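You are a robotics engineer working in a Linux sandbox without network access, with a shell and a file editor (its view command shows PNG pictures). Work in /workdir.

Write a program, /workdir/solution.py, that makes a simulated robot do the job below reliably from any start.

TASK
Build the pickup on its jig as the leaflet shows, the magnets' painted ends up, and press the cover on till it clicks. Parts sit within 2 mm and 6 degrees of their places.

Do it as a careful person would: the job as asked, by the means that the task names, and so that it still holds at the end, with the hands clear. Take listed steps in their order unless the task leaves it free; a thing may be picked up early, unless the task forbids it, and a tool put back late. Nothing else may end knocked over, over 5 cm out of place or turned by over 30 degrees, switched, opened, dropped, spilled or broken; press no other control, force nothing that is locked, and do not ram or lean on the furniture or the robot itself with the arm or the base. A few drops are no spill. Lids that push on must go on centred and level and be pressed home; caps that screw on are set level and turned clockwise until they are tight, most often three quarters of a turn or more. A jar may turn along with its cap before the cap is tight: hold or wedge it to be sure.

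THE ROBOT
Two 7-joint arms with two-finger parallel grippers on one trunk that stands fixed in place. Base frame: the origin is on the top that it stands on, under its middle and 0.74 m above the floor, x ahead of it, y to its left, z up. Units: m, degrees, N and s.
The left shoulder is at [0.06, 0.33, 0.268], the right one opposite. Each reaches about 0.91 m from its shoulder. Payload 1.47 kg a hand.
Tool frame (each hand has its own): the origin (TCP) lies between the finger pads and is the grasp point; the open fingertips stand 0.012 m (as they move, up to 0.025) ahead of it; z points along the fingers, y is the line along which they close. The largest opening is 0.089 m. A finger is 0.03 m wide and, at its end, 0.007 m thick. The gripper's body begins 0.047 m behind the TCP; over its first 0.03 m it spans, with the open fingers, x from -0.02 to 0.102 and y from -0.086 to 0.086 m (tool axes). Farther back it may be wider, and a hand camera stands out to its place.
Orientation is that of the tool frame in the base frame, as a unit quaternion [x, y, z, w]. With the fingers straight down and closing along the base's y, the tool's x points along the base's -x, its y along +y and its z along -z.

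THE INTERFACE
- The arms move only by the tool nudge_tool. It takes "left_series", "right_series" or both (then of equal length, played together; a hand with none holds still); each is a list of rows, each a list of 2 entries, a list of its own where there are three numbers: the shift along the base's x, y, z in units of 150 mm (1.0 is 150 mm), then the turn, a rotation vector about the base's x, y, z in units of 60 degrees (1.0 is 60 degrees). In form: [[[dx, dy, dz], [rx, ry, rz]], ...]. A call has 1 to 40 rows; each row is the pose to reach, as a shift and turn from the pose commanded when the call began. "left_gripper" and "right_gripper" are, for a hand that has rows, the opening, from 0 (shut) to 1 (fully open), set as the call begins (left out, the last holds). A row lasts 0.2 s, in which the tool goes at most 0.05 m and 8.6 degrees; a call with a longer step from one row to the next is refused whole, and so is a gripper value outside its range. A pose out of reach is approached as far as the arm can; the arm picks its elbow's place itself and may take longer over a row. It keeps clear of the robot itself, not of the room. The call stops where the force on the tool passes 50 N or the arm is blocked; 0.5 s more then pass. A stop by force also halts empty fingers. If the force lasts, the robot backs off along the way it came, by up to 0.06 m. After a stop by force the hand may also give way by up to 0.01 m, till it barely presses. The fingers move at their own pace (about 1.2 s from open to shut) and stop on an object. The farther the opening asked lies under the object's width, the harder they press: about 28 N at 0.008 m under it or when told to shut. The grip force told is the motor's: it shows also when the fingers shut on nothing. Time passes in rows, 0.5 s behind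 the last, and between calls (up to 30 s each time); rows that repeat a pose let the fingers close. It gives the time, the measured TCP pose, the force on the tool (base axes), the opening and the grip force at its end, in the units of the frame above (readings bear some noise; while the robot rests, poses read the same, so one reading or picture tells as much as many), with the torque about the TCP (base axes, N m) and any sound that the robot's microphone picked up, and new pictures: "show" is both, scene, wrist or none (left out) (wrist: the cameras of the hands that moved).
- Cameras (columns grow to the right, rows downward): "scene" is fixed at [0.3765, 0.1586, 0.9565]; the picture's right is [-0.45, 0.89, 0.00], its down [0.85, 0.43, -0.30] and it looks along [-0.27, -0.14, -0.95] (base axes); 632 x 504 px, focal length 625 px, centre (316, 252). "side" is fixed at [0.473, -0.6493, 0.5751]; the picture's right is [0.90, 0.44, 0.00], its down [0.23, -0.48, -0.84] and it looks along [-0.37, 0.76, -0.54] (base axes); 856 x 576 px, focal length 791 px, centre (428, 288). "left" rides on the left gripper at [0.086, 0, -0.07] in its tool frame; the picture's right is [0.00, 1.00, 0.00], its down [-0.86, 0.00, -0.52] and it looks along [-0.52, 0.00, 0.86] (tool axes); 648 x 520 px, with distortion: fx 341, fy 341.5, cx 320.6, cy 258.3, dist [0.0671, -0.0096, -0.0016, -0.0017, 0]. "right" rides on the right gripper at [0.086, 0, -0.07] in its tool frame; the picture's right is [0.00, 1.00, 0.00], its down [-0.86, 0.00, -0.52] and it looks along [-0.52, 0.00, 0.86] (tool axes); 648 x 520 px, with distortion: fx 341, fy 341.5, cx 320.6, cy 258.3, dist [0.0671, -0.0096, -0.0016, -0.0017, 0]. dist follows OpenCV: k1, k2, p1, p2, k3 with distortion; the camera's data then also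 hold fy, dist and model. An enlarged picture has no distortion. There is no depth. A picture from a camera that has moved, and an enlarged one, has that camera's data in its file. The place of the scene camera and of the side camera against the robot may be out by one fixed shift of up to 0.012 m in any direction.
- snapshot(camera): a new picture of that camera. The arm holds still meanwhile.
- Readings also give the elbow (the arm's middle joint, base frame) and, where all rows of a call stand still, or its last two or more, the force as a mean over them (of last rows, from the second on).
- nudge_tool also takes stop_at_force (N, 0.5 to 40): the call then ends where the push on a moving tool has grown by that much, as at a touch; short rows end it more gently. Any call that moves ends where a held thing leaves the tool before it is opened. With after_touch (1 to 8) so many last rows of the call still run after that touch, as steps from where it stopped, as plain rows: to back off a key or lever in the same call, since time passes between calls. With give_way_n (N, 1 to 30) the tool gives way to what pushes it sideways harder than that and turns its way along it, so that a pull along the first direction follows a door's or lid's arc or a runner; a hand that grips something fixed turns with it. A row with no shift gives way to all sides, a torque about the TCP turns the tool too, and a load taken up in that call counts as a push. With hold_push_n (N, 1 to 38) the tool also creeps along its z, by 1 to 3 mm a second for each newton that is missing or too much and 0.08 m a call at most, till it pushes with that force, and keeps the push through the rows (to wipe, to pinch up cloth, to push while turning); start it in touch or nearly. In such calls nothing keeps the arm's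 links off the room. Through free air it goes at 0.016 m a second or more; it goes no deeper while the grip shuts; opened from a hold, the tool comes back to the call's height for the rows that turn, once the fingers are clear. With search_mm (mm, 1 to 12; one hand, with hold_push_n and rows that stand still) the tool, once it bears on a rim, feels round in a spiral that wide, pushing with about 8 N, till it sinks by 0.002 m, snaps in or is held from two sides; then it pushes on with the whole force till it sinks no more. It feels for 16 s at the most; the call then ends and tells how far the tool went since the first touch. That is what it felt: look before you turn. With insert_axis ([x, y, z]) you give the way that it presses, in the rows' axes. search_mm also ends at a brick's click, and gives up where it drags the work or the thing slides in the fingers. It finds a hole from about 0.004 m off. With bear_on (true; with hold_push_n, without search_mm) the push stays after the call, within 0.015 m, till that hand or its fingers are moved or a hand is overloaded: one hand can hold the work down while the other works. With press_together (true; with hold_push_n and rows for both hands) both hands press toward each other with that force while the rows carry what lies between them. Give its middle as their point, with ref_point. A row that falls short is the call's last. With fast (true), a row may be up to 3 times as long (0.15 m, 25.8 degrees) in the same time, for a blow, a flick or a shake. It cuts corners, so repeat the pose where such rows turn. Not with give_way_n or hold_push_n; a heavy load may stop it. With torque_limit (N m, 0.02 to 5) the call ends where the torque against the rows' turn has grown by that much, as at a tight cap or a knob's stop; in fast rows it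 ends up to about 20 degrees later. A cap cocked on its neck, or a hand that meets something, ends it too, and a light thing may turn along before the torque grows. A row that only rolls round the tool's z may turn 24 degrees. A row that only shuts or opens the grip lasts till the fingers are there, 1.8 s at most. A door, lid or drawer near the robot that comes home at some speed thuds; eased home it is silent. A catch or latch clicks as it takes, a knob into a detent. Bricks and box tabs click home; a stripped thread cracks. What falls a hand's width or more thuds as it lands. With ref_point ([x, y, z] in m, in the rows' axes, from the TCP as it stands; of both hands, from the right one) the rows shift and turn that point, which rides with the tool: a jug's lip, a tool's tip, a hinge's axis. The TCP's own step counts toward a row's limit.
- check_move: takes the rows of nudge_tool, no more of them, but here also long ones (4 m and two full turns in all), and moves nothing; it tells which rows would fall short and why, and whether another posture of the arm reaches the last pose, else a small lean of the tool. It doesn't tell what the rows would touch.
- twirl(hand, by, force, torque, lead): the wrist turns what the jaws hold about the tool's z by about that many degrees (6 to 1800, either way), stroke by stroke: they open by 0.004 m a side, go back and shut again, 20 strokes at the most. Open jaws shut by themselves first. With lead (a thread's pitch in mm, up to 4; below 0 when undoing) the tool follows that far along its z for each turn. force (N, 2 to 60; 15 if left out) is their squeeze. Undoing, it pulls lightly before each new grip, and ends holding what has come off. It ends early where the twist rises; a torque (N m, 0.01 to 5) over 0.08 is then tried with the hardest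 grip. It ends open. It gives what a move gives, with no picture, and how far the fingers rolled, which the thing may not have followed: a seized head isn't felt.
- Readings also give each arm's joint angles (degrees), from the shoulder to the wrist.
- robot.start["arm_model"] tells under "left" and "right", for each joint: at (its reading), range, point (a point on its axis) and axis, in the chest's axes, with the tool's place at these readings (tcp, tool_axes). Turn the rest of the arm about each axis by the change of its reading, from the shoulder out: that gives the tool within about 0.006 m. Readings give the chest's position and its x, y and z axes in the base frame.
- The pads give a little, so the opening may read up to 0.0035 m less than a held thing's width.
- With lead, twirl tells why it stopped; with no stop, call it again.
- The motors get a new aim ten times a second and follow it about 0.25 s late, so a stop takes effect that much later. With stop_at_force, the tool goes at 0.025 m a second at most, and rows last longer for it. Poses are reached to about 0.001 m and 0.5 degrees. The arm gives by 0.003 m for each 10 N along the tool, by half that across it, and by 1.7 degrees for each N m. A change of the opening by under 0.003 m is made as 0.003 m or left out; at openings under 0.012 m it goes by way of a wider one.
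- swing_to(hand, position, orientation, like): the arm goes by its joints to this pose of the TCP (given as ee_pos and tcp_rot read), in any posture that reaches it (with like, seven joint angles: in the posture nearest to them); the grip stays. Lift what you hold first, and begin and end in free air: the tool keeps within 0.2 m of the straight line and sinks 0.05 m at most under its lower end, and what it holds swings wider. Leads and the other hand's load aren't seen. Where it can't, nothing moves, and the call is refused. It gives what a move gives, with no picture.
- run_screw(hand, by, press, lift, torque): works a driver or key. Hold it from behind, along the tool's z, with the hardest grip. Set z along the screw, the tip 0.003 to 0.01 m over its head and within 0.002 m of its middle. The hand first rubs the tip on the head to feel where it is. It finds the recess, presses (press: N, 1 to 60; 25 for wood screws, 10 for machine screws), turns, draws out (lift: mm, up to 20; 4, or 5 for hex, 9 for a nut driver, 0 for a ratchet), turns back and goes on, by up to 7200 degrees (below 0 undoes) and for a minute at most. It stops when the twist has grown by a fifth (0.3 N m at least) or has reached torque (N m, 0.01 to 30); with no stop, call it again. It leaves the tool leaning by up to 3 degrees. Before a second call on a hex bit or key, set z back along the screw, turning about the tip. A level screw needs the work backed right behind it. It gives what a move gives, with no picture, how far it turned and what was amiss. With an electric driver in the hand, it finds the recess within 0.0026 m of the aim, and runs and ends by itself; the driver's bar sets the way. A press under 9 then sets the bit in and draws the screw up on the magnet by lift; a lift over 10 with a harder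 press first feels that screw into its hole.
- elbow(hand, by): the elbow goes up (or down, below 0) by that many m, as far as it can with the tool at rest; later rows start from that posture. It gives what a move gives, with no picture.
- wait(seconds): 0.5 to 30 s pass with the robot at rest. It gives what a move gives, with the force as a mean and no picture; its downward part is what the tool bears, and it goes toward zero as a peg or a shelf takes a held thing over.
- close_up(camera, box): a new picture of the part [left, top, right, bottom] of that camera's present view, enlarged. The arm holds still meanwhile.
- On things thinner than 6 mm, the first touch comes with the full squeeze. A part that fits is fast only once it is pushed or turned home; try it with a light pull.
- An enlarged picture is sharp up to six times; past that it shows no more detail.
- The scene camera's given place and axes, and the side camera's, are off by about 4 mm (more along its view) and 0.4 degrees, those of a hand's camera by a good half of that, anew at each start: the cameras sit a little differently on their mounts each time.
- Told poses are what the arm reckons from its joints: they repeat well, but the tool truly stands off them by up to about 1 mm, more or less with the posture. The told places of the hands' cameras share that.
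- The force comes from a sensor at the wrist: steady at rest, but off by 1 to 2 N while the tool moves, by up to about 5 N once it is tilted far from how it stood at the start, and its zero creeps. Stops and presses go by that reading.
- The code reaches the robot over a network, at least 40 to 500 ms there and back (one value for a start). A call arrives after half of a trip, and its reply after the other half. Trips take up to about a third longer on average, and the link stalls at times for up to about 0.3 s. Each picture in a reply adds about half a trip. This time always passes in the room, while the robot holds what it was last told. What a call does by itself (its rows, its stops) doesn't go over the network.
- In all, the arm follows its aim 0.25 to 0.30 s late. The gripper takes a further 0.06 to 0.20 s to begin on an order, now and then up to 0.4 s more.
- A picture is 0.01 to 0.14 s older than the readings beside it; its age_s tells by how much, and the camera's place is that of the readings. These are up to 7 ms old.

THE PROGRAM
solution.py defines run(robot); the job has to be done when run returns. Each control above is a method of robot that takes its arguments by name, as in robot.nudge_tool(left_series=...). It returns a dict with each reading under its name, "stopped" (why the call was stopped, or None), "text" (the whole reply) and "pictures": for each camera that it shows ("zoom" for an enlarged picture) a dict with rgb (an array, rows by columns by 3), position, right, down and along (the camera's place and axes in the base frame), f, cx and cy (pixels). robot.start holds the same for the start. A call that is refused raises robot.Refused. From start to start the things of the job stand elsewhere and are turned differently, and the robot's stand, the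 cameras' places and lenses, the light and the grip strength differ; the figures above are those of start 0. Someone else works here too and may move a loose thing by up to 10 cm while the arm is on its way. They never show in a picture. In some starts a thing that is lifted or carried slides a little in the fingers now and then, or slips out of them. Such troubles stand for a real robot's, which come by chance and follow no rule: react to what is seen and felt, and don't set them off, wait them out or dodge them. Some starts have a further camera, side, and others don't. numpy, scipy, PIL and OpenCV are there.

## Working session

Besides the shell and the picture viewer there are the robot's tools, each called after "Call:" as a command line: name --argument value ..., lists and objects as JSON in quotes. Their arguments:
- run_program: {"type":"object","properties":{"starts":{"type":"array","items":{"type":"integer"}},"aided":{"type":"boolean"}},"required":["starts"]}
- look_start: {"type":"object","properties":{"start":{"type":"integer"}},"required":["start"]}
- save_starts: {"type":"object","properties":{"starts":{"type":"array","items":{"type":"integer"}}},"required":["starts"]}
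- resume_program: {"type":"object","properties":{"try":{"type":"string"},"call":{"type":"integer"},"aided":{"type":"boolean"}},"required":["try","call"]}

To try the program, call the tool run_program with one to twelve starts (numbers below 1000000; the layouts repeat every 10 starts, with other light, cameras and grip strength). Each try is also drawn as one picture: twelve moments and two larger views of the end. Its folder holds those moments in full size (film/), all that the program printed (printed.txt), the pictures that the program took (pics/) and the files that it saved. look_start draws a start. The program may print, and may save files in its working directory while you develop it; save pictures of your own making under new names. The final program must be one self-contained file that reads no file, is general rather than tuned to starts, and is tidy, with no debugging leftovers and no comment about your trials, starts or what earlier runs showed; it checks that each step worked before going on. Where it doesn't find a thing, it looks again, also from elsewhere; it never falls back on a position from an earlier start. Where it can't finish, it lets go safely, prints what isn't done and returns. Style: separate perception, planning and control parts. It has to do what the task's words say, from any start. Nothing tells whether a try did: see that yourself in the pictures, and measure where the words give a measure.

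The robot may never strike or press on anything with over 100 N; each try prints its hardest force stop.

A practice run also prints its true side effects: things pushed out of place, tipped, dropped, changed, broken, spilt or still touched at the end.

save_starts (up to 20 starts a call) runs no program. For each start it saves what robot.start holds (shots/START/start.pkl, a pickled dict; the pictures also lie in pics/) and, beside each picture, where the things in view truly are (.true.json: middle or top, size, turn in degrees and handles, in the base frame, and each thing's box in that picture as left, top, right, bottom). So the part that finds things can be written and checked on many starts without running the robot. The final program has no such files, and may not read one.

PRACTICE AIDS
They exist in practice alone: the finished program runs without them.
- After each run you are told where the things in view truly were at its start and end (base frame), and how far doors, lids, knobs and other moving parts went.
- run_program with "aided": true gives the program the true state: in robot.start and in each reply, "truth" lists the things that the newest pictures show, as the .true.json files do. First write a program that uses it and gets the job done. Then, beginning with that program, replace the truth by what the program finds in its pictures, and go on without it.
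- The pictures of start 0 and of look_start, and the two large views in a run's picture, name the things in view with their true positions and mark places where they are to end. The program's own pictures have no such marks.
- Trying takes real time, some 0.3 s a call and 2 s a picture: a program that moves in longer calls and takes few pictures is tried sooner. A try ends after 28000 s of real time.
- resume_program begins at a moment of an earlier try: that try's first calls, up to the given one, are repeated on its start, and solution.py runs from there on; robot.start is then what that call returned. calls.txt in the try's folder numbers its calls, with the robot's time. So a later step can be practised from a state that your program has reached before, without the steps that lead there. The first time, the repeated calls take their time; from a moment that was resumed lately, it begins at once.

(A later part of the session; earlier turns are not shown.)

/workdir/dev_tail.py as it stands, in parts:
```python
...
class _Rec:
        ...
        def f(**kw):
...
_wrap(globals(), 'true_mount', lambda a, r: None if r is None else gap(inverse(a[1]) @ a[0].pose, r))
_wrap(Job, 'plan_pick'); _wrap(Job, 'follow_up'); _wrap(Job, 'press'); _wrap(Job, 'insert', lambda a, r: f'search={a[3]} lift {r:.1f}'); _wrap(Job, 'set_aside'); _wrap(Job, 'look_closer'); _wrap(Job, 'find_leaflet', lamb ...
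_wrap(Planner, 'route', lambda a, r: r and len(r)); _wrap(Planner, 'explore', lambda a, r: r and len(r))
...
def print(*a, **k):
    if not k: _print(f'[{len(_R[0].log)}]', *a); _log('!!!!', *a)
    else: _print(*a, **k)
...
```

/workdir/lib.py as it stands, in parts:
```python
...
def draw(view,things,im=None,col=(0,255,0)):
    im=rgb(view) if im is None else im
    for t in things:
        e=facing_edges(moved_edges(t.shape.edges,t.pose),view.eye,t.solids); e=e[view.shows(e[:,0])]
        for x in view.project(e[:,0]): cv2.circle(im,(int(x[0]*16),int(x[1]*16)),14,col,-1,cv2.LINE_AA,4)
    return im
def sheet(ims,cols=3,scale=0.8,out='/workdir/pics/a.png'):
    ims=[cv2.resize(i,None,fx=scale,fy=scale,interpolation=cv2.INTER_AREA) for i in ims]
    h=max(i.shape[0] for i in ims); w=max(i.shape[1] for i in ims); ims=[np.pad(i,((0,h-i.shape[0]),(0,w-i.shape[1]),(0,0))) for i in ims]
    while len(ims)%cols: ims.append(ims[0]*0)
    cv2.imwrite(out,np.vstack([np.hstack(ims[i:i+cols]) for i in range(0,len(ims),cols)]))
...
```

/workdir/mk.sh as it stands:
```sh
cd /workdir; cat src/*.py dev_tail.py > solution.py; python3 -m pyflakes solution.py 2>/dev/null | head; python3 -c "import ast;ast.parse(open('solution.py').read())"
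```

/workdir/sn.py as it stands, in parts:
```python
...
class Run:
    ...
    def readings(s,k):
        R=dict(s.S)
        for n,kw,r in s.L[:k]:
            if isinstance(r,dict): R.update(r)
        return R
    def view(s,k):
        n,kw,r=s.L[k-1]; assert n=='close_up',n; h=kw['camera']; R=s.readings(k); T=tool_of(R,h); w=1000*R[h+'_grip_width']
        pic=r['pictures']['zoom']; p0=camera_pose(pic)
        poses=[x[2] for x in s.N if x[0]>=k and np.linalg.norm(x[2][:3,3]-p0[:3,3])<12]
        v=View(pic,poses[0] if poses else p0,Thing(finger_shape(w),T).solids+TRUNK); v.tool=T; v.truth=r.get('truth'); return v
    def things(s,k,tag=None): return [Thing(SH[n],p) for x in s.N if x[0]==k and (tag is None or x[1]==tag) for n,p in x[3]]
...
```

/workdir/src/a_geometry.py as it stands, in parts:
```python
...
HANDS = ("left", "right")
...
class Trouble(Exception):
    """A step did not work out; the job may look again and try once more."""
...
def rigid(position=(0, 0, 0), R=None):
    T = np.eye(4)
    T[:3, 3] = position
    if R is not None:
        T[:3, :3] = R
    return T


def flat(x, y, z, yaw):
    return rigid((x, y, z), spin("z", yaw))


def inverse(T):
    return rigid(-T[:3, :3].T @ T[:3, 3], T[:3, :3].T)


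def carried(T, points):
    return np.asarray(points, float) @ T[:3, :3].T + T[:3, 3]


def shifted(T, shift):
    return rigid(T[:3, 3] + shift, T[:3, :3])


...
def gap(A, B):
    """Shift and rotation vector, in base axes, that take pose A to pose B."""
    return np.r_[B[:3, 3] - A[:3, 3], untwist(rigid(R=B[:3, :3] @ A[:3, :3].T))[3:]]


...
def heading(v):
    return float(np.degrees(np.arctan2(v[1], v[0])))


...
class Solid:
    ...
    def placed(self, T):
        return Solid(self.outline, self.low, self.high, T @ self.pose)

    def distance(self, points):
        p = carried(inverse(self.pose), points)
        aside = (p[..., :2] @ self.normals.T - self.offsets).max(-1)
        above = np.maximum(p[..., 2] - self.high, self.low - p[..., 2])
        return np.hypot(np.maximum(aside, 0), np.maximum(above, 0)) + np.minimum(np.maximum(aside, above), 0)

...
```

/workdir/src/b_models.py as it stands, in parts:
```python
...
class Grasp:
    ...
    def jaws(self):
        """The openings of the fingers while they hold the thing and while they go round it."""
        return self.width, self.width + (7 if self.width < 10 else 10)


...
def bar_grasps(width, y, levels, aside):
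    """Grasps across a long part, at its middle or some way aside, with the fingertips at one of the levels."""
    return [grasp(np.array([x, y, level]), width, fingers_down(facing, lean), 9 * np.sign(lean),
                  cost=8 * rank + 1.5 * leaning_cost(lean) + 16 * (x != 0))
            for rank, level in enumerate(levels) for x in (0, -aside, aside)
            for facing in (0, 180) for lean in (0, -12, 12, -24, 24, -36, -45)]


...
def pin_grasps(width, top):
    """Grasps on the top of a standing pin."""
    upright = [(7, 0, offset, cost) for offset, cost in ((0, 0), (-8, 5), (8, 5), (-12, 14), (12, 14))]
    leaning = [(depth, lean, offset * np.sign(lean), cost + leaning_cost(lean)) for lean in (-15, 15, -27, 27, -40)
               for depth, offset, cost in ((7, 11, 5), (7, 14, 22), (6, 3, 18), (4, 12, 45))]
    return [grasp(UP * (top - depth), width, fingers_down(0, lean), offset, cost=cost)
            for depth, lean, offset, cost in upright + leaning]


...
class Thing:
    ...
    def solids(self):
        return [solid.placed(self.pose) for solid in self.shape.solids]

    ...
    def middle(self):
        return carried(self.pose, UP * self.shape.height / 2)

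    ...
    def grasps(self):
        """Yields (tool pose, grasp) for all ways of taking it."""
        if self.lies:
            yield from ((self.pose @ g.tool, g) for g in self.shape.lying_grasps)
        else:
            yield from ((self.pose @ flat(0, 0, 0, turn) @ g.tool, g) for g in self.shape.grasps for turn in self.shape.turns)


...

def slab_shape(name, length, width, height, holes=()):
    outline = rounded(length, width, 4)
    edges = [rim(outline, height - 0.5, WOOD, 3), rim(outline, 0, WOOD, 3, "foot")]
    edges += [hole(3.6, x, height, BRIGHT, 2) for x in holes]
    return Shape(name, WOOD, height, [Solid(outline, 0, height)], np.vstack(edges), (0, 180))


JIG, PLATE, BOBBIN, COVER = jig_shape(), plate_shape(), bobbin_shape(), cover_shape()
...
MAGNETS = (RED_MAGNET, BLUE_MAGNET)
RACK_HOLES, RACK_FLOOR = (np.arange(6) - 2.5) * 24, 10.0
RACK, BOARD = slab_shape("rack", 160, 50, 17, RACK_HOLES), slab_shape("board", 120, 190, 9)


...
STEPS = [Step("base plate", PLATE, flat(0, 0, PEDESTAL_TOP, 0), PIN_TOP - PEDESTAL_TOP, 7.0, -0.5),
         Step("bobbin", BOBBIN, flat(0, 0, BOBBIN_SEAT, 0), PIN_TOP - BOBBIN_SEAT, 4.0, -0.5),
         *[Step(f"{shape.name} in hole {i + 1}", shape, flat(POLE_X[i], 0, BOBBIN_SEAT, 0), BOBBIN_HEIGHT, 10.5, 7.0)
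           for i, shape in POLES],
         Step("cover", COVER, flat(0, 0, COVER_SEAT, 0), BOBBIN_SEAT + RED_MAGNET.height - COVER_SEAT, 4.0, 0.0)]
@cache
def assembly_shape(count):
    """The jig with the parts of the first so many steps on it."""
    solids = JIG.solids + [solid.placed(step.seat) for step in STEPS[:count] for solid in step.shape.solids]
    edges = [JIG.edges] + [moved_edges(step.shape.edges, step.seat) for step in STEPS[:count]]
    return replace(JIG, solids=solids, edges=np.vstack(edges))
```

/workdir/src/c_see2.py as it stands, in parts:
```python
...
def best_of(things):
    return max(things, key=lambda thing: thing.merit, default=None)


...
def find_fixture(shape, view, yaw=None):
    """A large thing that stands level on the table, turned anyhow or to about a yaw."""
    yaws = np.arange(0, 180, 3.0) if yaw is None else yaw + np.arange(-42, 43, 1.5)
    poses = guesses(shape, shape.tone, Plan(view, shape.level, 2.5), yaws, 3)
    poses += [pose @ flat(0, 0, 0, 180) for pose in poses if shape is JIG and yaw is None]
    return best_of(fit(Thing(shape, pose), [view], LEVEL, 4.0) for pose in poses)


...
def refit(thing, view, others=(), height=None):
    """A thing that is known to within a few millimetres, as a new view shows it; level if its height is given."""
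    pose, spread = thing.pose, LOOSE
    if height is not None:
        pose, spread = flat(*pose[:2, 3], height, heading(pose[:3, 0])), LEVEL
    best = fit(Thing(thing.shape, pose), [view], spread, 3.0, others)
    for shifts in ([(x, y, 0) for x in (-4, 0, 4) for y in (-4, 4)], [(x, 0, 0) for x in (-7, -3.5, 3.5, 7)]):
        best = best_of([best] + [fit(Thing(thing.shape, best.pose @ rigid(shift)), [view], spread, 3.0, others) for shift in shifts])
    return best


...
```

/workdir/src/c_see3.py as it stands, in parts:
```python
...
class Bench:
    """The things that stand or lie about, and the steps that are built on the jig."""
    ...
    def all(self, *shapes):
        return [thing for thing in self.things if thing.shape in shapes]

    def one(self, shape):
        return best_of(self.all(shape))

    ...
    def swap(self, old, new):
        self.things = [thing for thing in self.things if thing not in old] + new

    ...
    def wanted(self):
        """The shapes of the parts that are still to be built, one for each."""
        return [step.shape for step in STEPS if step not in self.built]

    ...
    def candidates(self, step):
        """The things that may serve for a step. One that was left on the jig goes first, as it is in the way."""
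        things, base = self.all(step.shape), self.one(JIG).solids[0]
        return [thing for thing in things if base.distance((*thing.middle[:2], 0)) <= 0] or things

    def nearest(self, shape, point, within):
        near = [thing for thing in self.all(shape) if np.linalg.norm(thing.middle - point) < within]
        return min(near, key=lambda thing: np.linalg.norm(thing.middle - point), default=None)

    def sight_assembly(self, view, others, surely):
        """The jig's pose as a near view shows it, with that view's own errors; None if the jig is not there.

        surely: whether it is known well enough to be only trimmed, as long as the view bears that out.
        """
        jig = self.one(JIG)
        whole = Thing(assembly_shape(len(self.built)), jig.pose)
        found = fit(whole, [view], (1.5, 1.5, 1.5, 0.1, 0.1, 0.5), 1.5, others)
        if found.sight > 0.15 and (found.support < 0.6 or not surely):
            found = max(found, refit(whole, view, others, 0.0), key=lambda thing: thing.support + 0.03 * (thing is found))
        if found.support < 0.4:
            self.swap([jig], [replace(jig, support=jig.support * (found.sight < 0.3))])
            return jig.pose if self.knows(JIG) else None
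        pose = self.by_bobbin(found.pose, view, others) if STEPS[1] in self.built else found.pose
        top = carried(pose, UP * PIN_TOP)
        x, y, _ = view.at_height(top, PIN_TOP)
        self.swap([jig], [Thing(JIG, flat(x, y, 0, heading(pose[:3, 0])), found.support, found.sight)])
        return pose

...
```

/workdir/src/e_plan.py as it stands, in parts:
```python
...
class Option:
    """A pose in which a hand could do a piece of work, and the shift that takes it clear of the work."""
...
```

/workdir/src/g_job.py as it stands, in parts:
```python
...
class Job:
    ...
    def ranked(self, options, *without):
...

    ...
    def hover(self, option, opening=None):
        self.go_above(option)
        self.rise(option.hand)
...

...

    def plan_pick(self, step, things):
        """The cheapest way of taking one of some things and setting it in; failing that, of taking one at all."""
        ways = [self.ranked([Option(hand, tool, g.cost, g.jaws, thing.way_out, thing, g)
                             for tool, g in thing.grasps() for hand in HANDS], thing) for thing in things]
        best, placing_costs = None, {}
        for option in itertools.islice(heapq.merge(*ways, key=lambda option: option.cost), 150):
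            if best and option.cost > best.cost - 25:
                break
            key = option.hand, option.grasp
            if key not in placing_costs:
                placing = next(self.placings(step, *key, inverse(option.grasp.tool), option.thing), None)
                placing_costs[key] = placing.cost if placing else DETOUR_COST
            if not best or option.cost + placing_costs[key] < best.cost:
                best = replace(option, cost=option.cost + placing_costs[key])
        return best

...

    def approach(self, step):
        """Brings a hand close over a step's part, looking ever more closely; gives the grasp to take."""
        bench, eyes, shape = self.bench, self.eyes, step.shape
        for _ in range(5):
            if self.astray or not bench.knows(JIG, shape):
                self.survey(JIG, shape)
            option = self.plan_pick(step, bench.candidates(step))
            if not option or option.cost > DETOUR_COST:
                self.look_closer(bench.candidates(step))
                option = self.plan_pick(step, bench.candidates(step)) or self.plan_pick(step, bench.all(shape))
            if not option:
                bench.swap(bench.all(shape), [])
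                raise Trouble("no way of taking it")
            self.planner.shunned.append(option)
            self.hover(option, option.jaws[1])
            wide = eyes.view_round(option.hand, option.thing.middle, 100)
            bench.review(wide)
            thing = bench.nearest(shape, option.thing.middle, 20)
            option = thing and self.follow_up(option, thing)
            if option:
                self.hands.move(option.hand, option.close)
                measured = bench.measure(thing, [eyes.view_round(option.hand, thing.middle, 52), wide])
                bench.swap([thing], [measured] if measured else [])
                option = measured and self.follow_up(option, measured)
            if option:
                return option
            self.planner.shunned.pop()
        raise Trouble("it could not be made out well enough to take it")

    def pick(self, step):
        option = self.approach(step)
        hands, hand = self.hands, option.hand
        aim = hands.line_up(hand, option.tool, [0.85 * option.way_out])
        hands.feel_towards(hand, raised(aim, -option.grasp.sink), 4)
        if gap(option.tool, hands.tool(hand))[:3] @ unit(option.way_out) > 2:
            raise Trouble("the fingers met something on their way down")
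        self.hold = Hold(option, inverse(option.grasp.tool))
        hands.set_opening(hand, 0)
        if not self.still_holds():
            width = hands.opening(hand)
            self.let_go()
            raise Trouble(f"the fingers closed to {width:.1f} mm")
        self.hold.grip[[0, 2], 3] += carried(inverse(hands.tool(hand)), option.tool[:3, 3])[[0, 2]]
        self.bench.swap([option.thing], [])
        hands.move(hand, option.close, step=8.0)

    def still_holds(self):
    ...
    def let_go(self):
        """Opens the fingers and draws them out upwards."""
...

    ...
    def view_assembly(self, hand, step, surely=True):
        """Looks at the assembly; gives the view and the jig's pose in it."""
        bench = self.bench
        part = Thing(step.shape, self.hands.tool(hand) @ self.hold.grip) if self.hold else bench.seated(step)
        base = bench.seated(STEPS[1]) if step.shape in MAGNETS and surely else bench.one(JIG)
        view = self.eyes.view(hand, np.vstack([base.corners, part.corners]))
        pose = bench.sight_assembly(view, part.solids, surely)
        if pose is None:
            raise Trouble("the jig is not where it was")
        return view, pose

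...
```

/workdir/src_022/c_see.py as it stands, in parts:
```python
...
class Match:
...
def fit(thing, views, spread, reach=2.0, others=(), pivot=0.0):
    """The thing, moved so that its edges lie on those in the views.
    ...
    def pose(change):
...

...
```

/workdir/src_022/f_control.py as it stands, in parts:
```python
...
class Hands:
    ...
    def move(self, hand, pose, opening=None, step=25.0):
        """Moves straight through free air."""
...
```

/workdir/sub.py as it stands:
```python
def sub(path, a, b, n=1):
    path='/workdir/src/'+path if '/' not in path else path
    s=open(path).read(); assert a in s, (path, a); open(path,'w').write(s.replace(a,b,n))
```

```bash
cd /workdir && python3 - <<'E'
from sub import sub
sub('b_models.py','for lean in (-15, 15, -27, 27, -40)\n','for lean in (-15, 15, -27, 27, -40, -50)\n')
sub('b_models.py','''def slab_shape(name, length, width, height, holes=()):''','''def slab_shape(name, length, width, height, holes=(), grasps=()):''')
sub('b_models.py','np.vstack(edges), (0, 180))\n','np.vstack(edges), (0, 180), list(grasps))\n')
sub('b_models.py','''RACK, BOARD = slab_shape("rack", 160, 50, 17, RACK_HOLES), slab_shape("board", 120, 190, 9)
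''','''RACK = slab_shape("rack", 160, 50, 17, RACK_HOLES, bar_grasps(50.0, 0, [7], 60))
BOARD = slab_shape("board", 120, 190, 9)
''')
sub('g_job.py','''    def plan_pick(self, step, things):
        """The cheapest way of taking one of some things and setting it in; failing that, of taking one at all."""
        ways = [self.ranked([Option(hand, tool, g.cost, g.jaws, thing.way_out, thing, g)
                             for tool, g in thing.grasps() for hand in HANDS], thing) for thing in things]
        best, placing_costs = None, {}
        for option in itertools.islice(heapq.merge(*ways, key=lambda option: option.cost), 150):
''','''    def takings(self, thing):
        return self.ranked([Option(hand, tool, g.cost, g.jaws, thing.way_out, thing, g)
                            for tool, g in thing.grasps() for hand in HANDS], thing)

    def plan_pick(self, step, things):
        """The cheapest way of taking one of some things and setting it in; failing that, of taking one at all."""
        best, placing_costs = None, {}
        for option in itertools.islice(heapq.merge(*map(self.takings, things), key=lambda option: option.cost), 150):
''')
sub('g_job.py','''    def approach(self, step):''','''    def make_room(self, step):
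        """Slides the rack a little away from a part that is too near it to be taken."""
        self.astray = True
        rack, shift = self.bench.room_for(step)
        option = rack and next(self.takings(rack), None)
        if not option:
            raise Trouble("no way of taking it")
        self.hover(option, option.jaws[1])
        self.seize(option)
        try:
            self.hands.move(option.hand, shifted(self.hands.aims[option.hand], shift), step=3.0)
        finally:
            self.bench.swap([], [replace(rack, pose=self.hands.tool(option.hand) @ self.hold.grip)])
            self.let_go()

    def approach(self, step):''')
sub('g_job.py','''            if not option:
                bench.swap(bench.all(shape), [])
                raise Trouble("no way of taking it")
            self.planner.shunned''','''            if not option:
                self.make_room(step)
                continue
            self.planner.shunned''')
sub('g_job.py','''    def pick(self, step):
        option = self.approach(step)
        hands, hand''','''    def pick(self, step):
        option = self.approach(step)
        self.seize(option)
        self.hands.move(option.hand, option.close, step=8.0)

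    def seize(self, option):
        """Brings the open fingers down round a thing and closes them."""
        hands, hand''')
sub('g_job.py','''        self.bench.swap([option.thing], [])
        hands.move(hand, option.close, step=8.0)
''','''        self.bench.swap([option.thing], [])
''')
sub('c_see3.py','''    def nearest(self''','''    def room_for(self, step):
        """The rack and a free shift that takes it away from a step's part right beside it, or (None, None)."""
        for rack, part in itertools.product(self.all(RACK), self.candidates(step)):
            beside = [thing for thing in self.things if rack.solids[0].distance((*thing.middle[:2], 0)) > 0]
            shift = -20 * np.sign(carried(inverse(rack.pose), part.middle)[1]) * rack.pose[:3, 1]
            moved = rack.solids[0].placed(rigid(shift))
            if (part in beside and rack.solids[0].distance(part.corners).min() < 12
                    and all(moved.distance(thing.corners).min() > 2 for thing in beside)):
                return rack, shift
        return None, None

    def nearest(self''')
E
sed -i "s/_wrap(Job, 'set_aside');/_wrap(Job, 'set_aside'); _wrap(Job, 'make_room');/" dev_tail.py
sh mk.sh; cat > t43.py <<'E'
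exec(open('sn.py').read().split("if __name__")[0])
# replay the assembly sightings of recorded runs with the present code
for run in sys.argv[1:]:
    R=Run(run); out=[]; prev=None
    for x in R.N:
        if x[1]!='jig': continue
        k=x[0]; th=R.things(k,'jig'); v=R.view(k); B=Bench(); B.built=STEPS[:len(th)-1]
        if len(B.built)>8: continue
        step=STEPS[len(B.built)]; held=R.things(k,'held'); w=R.readings(k)[R.L[k-1][1]['camera']+'_grip_width']*1e3
        tr=[t for t in v.truth if t['name']=='pickup jig']
        if not tr: continue
        c=np.array(tr[0]['centre'])*1e3; true=flat(c[0],c[1],0,tr[0]['yaw']); rng=np.random.default_rng(k)
        if held: part=held[0]
        elif any(abs(w-u)<0.6 for u in {g.width for g in step.shape.grasps}):
            nxt=[y for y in R.N if y[1]=='held' and y[0]>k]
            if not nxt: continue
            part=Thing(step.shape,v.tool@inverse(R.view(nxt[0][0]).tool)@nxt[0][3][0][1])
        else: part=Thing(step.shape,true@step.seat)
        e0=rng.uniform(-5,5,2) if not held else rng.uniform(-1,1,2)
        B.things=[Thing(JIG,shifted(true,np.r_[e0,0]))]; t0=time.time()
        p=B.sight_assembly(v,part.solids,bool(held)); j=B.one(JIG); e=gap(true,j.pose)
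        out.append((k,len(B.built),bool(held),p is not None,np.hypot(*e[:2]),j.support,j.sight,time.time()-t0,np.nan if p is None else p[2,3]))
    o=np.array(out,float); print(run,'n',len(o),'err',np.percentile(o[:,4],[50,90,100]).round(1),'sup',np.percentile(o[:,5],[0,10,50]).round(2),'sight',np.percentile(o[:,6],[0,10,50]).round(2),'t',o[:,7].max().round(1),'z',np.nanpercentile(o[:,8],[0,50,100]).round(1))
    for r in o[(o[:,4]>1.6)|(o[:,5]<0.5)][:6]: print('    ',r.round(2))
E
(python3 t43.py 022_start1 022_start2 022_start3 022_start6 > o1.txt 2>&1 &  python3 t43.py 022_start5 022_start8 022_start14 > o2.txt 2>&1; wait); cat o1.txt o2.txt
```

```text
022_start1 n 31 err [1.  1.3 1.9] sup [0.5  0.62 0.72] sight [0.13 0.28 0.51] t 1.2 z [0.6 1.3 2.1]
     [248.     6.     0.     1.     1.78   0.77   0.51   0.85   2.02]
     [250.     6.     1.     1.     1.85   0.71   0.37   0.08   1.91]
022_start2 n 5 err [1.5 1.8 1.8] sup [0.76 0.77 0.84] sight [0.39 0.39 0.63] t 0.3 z [1.1 1.2 1.4]
     [35.    0.    0.    1.    1.81  0.86  0.63  0.32  1.08]
     [37.    0.    1.    1.    1.74  0.79  0.39  0.02  1.4 ]
022_start3 n 43 err [1.3 1.8 4.5] sup [0.   0.62 0.77] sight [0.26 0.42 0.77] t 1.1 z [1.1 1.7 2.6]
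     [121.     3.     1.     1.     1.62   0.83   0.85   0.09   1.99]
     [129.     3.     0.     1.     1.94   0.84   0.81   0.83   1.44]
     [177.     5.     1.     1.     1.83   0.76   0.42   0.08   2.19]
     [183.     5.     0.     1.     2.09   0.76   0.6    0.66   1.88]
     [224.     7.     0.     1.     1.78   0.77   0.87   0.93   1.93]
     [226.     7.     1.     1.     1.75   0.73   0.79   0.11   1.94]
022_start6 n 22 err [0.8 1.8 5.1] sup [0.6  0.64 0.68] sight [0.24 0.46 0.55] t 0.8 z [0.  1.  1.8]
     [36.    0.    0.    1.    1.73  0.89  0.62  0.36  1.48]
     [44.    0.    0.    1.    1.78  0.6   0.84  0.34  1.79]
     [67.    1.    0.    1.    2.07  0.77  0.59  0.43  1.49]
     [117.     3.     0.     1.     5.08   1.     1.     0.04   0.  ]
022_start5 n 19 err [1.1 2.  4.6] sup [0.   0.53 0.68] sight [0.21 0.4  0.58] t 0.9 z [0.3 0.7 1.7]
     [37.    0.    0.    1.    2.92  0.72  0.21  0.28  1.65]
     [39.    0.    1.    1.    1.74  0.74  0.24  0.03  1.57]
     [122.     2.     0.     0.     4.59   0.     1.     0.67    nan]
022_start8 n 32 err [0.7 1.4 1.8] sup [0.51 0.63 0.77] sight [0.18 0.26 0.6 ] t 1.0 z [0.7 1.3 2.1]
     [68.    1.    1.    1.    1.76  0.67  0.46  0.03  2.1 ]
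     [307.     8.     1.     1.     1.64   0.84   0.25   0.08   1.6 ]
022_start14 n 38 err [1.  1.2 1.6] sup [0.45 0.58 0.68] sight [0.26 0.45 0.73] t 1.2 z [0.7 1.4 2. ]
     [265.     8.     0.     1.     1.01   0.45   0.86   1.12   1.92]
```

```bash
cd /workdir && sed -i 's/for r in o\[(o\[:,4\]>1.6)|(o\[:,5\]<0.5)\]\[:6\]/for r in o[(o[:,4]>2.5)|(o[:,5]<0.5)][:6]/' t43.py && python3 t43.py 022_start3 && python3 - <<'E'
exec(open('sn.py').read().split("if __name__")[0])
ims=[]
for run,k in (('022_start5',122),('022_start6',117),('022_start14',265),('022_start5',37)):
    R=Run(run); v=R.view(k); th=R.things(k,'jig'); w=Thing(assembly_shape(len(th)-1),th[0].pose); f=refit(w,v,[],0.0); print(run,k,f.support,f.sight,gap(w.pose,f.pose))
    im=draw(v,[f]); cv2.putText(im,f'{run} {k}',(5,25),0,0.8,(0,255,255),2); ims.append(im)
sheet(ims,2,1)
E
```

```text
022_start3 n 43 err [1.3 1.8 4.5] sup [0.   0.62 0.77] sight [0.26 0.42 0.77] t 1.2 z [1.1 1.7 2.6]
     [265.     8.     0.     0.     4.5    0.     1.     0.71    nan]
022_start5 122 0.7233628211166654 0.7319778188539742 [-0.56 -0.5  -0.8  -0.04  0.6   0.09]
022_start6 117 0.27135719195926694 0.1717171717171717 [-3.9  -3.32 -0.98  0.04 -0.28 -0.64]
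022_start14 265 0.4676898988818519 0.8795031055900621 [-0.   -0.27  1.81 -0.06  0.09 -0.35]
022_start5 37 0.3994680600459962 0.7890295358649789 [-0.15  0.19  0.02 -0.11 -0.19  0.25]
```

View /workdir/pics/a.png

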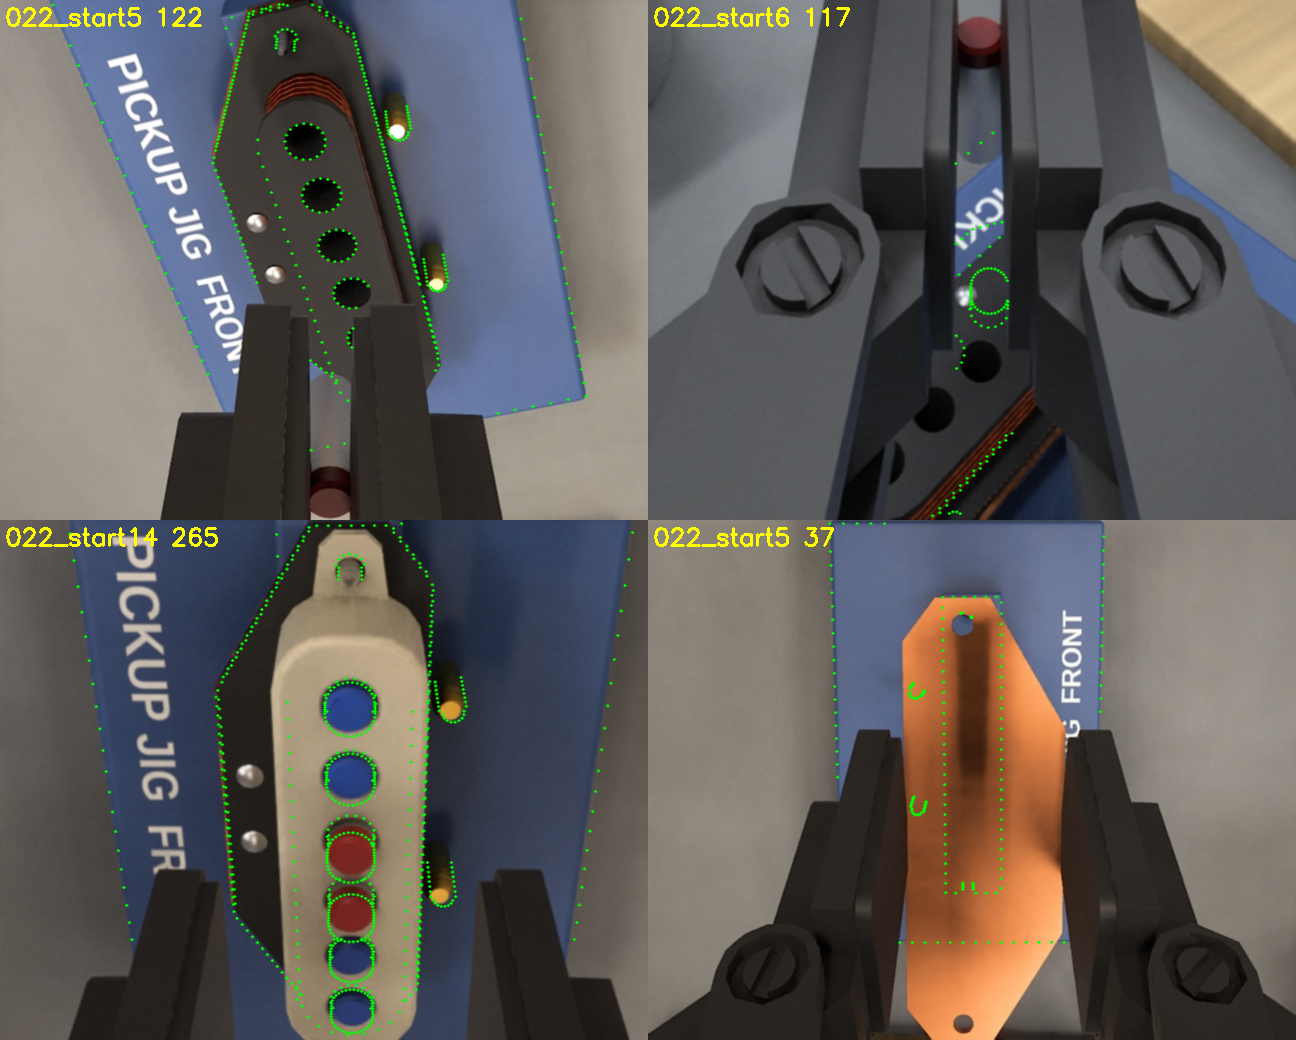

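```bash
cd /workdir && python3 - <<'E'
exec(open('sn.py').read().split("if __name__")[0])
for run in ('022_start14','022_start3'):
    R=Run(run); k=265; v=R.view(k); th=R.things(k,'jig'); print(len(th), R.readings(k)[R.L[k-1][1]['camera']+'_grip_width'], [t.shape.name for t in R.things(k,'held')])
    w=Thing(assembly_shape(8),th[0].pose); cov=Thing(COVER,th[0].pose@STEPS[8].seat)
    f=refit(w,v,cov.solids,0.0); print(f.support,f.sight)
E
```

```text
9 0.0297 []
0.5753415673281826 0.6898263027295285
9 0.0301 []
0.7681818181818182 0.5493133583021224
```

```bash
cd /workdir && python3 - <<'E'
from sub import sub
sub('b_models.py','''def assembly_shape(count):
    """The jig with the parts of the first so many steps on it."""
    solids = JIG.solids + [solid.placed(step.seat) for step in STEPS[:count] for solid in step.shape.solids]
''','''def assembly_shape(count, unproven):
    """The jig with the parts of the first so many steps on it; so many more may be there and hide them."""
    solids = JIG.solids + [solid.placed(step.seat) for step in STEPS[:count + unproven] for solid in step.shape.solids]
''')
sub('c_see3.py','''    def sight_assembly(self, view, others, surely):''','''    def sight_assembly(self, view, held, surely):''')
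sub('c_see3.py','''        surely: whether it is known well enough to be only trimmed, as long as the view bears that out.
        """
        jig = self.one(JIG)
        whole = Thing(assembly_shape(len(self.built)), jig.pose)
        found = fit(whole, [view], (1.5, 1.5, 1.5, 0.1, 0.1, 0.5), 1.5, others)
        if found.sight > 0.15 and (found.support < 0.6 or not surely):
            found = max(found, refit(whole, view, others, 0.0), key=lambda thing: thing.support + 0.03 * (thing is found))
''','''        held: the next part, unless it is set in; surely: whether the jig is known well enough to be only trimmed.
        """
        jig, others = self.one(JIG), held.solids if held else []
        whole = Thing(assembly_shape(len(self.built), 0 if held else 1), jig.pose)
        found = fit(whole, [view], (1.5, 1.5, 1.5, 0.1, 0.1, 0.5), 1.5, others)
        if found.sight > 0.15 and (found.support < 0.6 or not surely):
            found = max(found, refit(whole, view, others, 0.0), key=lambda thing: thing.support + 0.03 * (thing is found))
        if found.sight > 0.15 and found.support < 0.55:
            anew = refit(replace(whole, pose=find_fixture(JIG, view, heading(jig.pose[:3, 0])).pose), view, others, 0.0)
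            found = max(found, anew, key=lambda thing: thing.support + 0.1 * (thing is found))
''')
sub('c_see3.py','''if STEPS[1] in self.built else found.pose''','''if 2 <= len(self.built) < 8 else found.pose''')
sub('g_job.py','''        pose = bench.sight_assembly(view, part.solids, surely)''','''        pose = bench.sight_assembly(view, self.hold and part, surely)''')
sub('c_see2.py','''    for shifts in ([(x, y, 0) for x in (-4, 0, 4) for y in (-4, 4)], [(x, 0, 0) for x in (-7, -3.5, 3.5, 7)]):
        best = best_of([best] + [fit(Thing(thing.shape, best.pose @ rigid(shift)), [view], spread, 3.0, others) for shift in shifts])
    return best
''','''    for shifts in ([(x, y, 0) for x in (-4, 0, 4) for y in (-3.5, 3.5)], [(x, 0, 0) for x in (-7, -3.5, 3.5, 7)]):
        best = best_of([best] + [fit(Thing(thing.shape, pose @ rigid(shift)), [view], spread, 3.0, others) for shift in shifts])
        pose = pose @ rigid((0, carried(inverse(pose), best.pose[:3, 3])[1], 0))
    return best
''')
sub('/workdir/t43.py',"p=B.sight_assembly(v,part.solids,bool(held))","p=B.sight_assembly(v,None if np.allclose(part.pose,true@step.seat) else part,bool(held))")
E
(python3 t43.py 022_start1 022_start2 022_start3 022_start6 > o1.txt 2>&1 &  python3 t43.py 022_start5 022_start8 022_start14 > o2.txt 2>&1; wait); cat o1.txt o2.txt
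```

```text
022_start1 n 31 err [1.  1.3 1.9] sup [0.5  0.65 0.72] sight [0.13 0.28 0.56] t 1.2 z [0.6 1.3 2.1]
022_start2 n 5 err [1.5 1.9 2. ] sup [0.77 0.78 0.86] sight [0.39 0.39 0.63] t 0.2 z [1.1 1.2 1.4]
022_start3 n 43 err [1.2 1.8 2.1] sup [0.63 0.73 0.77] sight [0.26 0.42 0.77] t 1.1 z [1.1 1.7 2.6]
022_start6 n 22 err [0.8 1.7 5.1] sup [0.64 0.65 0.68] sight [0.24 0.46 0.56] t 0.8 z [0.  1.  1.8]
     [117.     3.     0.     1.     5.08   1.     1.     0.03   0.  ]
022_start5 n 19 err [1.  1.6 2. ] sup [0.51 0.59 0.7 ] sight [0.22 0.4  0.58] t 2.0 z [0.4 0.8 1.7]
022_start8 n 32 err [0.7 1.5 1.8] sup [0.61 0.67 0.78] sight [0.18 0.26 0.59] t 0.9 z [0.7 1.3 2.1]
022_start14 n 38 err [1.  1.2 1.6] sup [0.53 0.61 0.7 ] sight [0.26 0.45 0.75] t 2.0 z [0.9 1.4 2. ]
```

```bash
cd /workdir && python3 - <<'E'
from sub import sub
sub('c_see3.py','if 2 <= len(self.built) < 8 else','if self.wanted()[0] in MAGNETS else')
E
sh mk.sh
```

```text
(no output)
```

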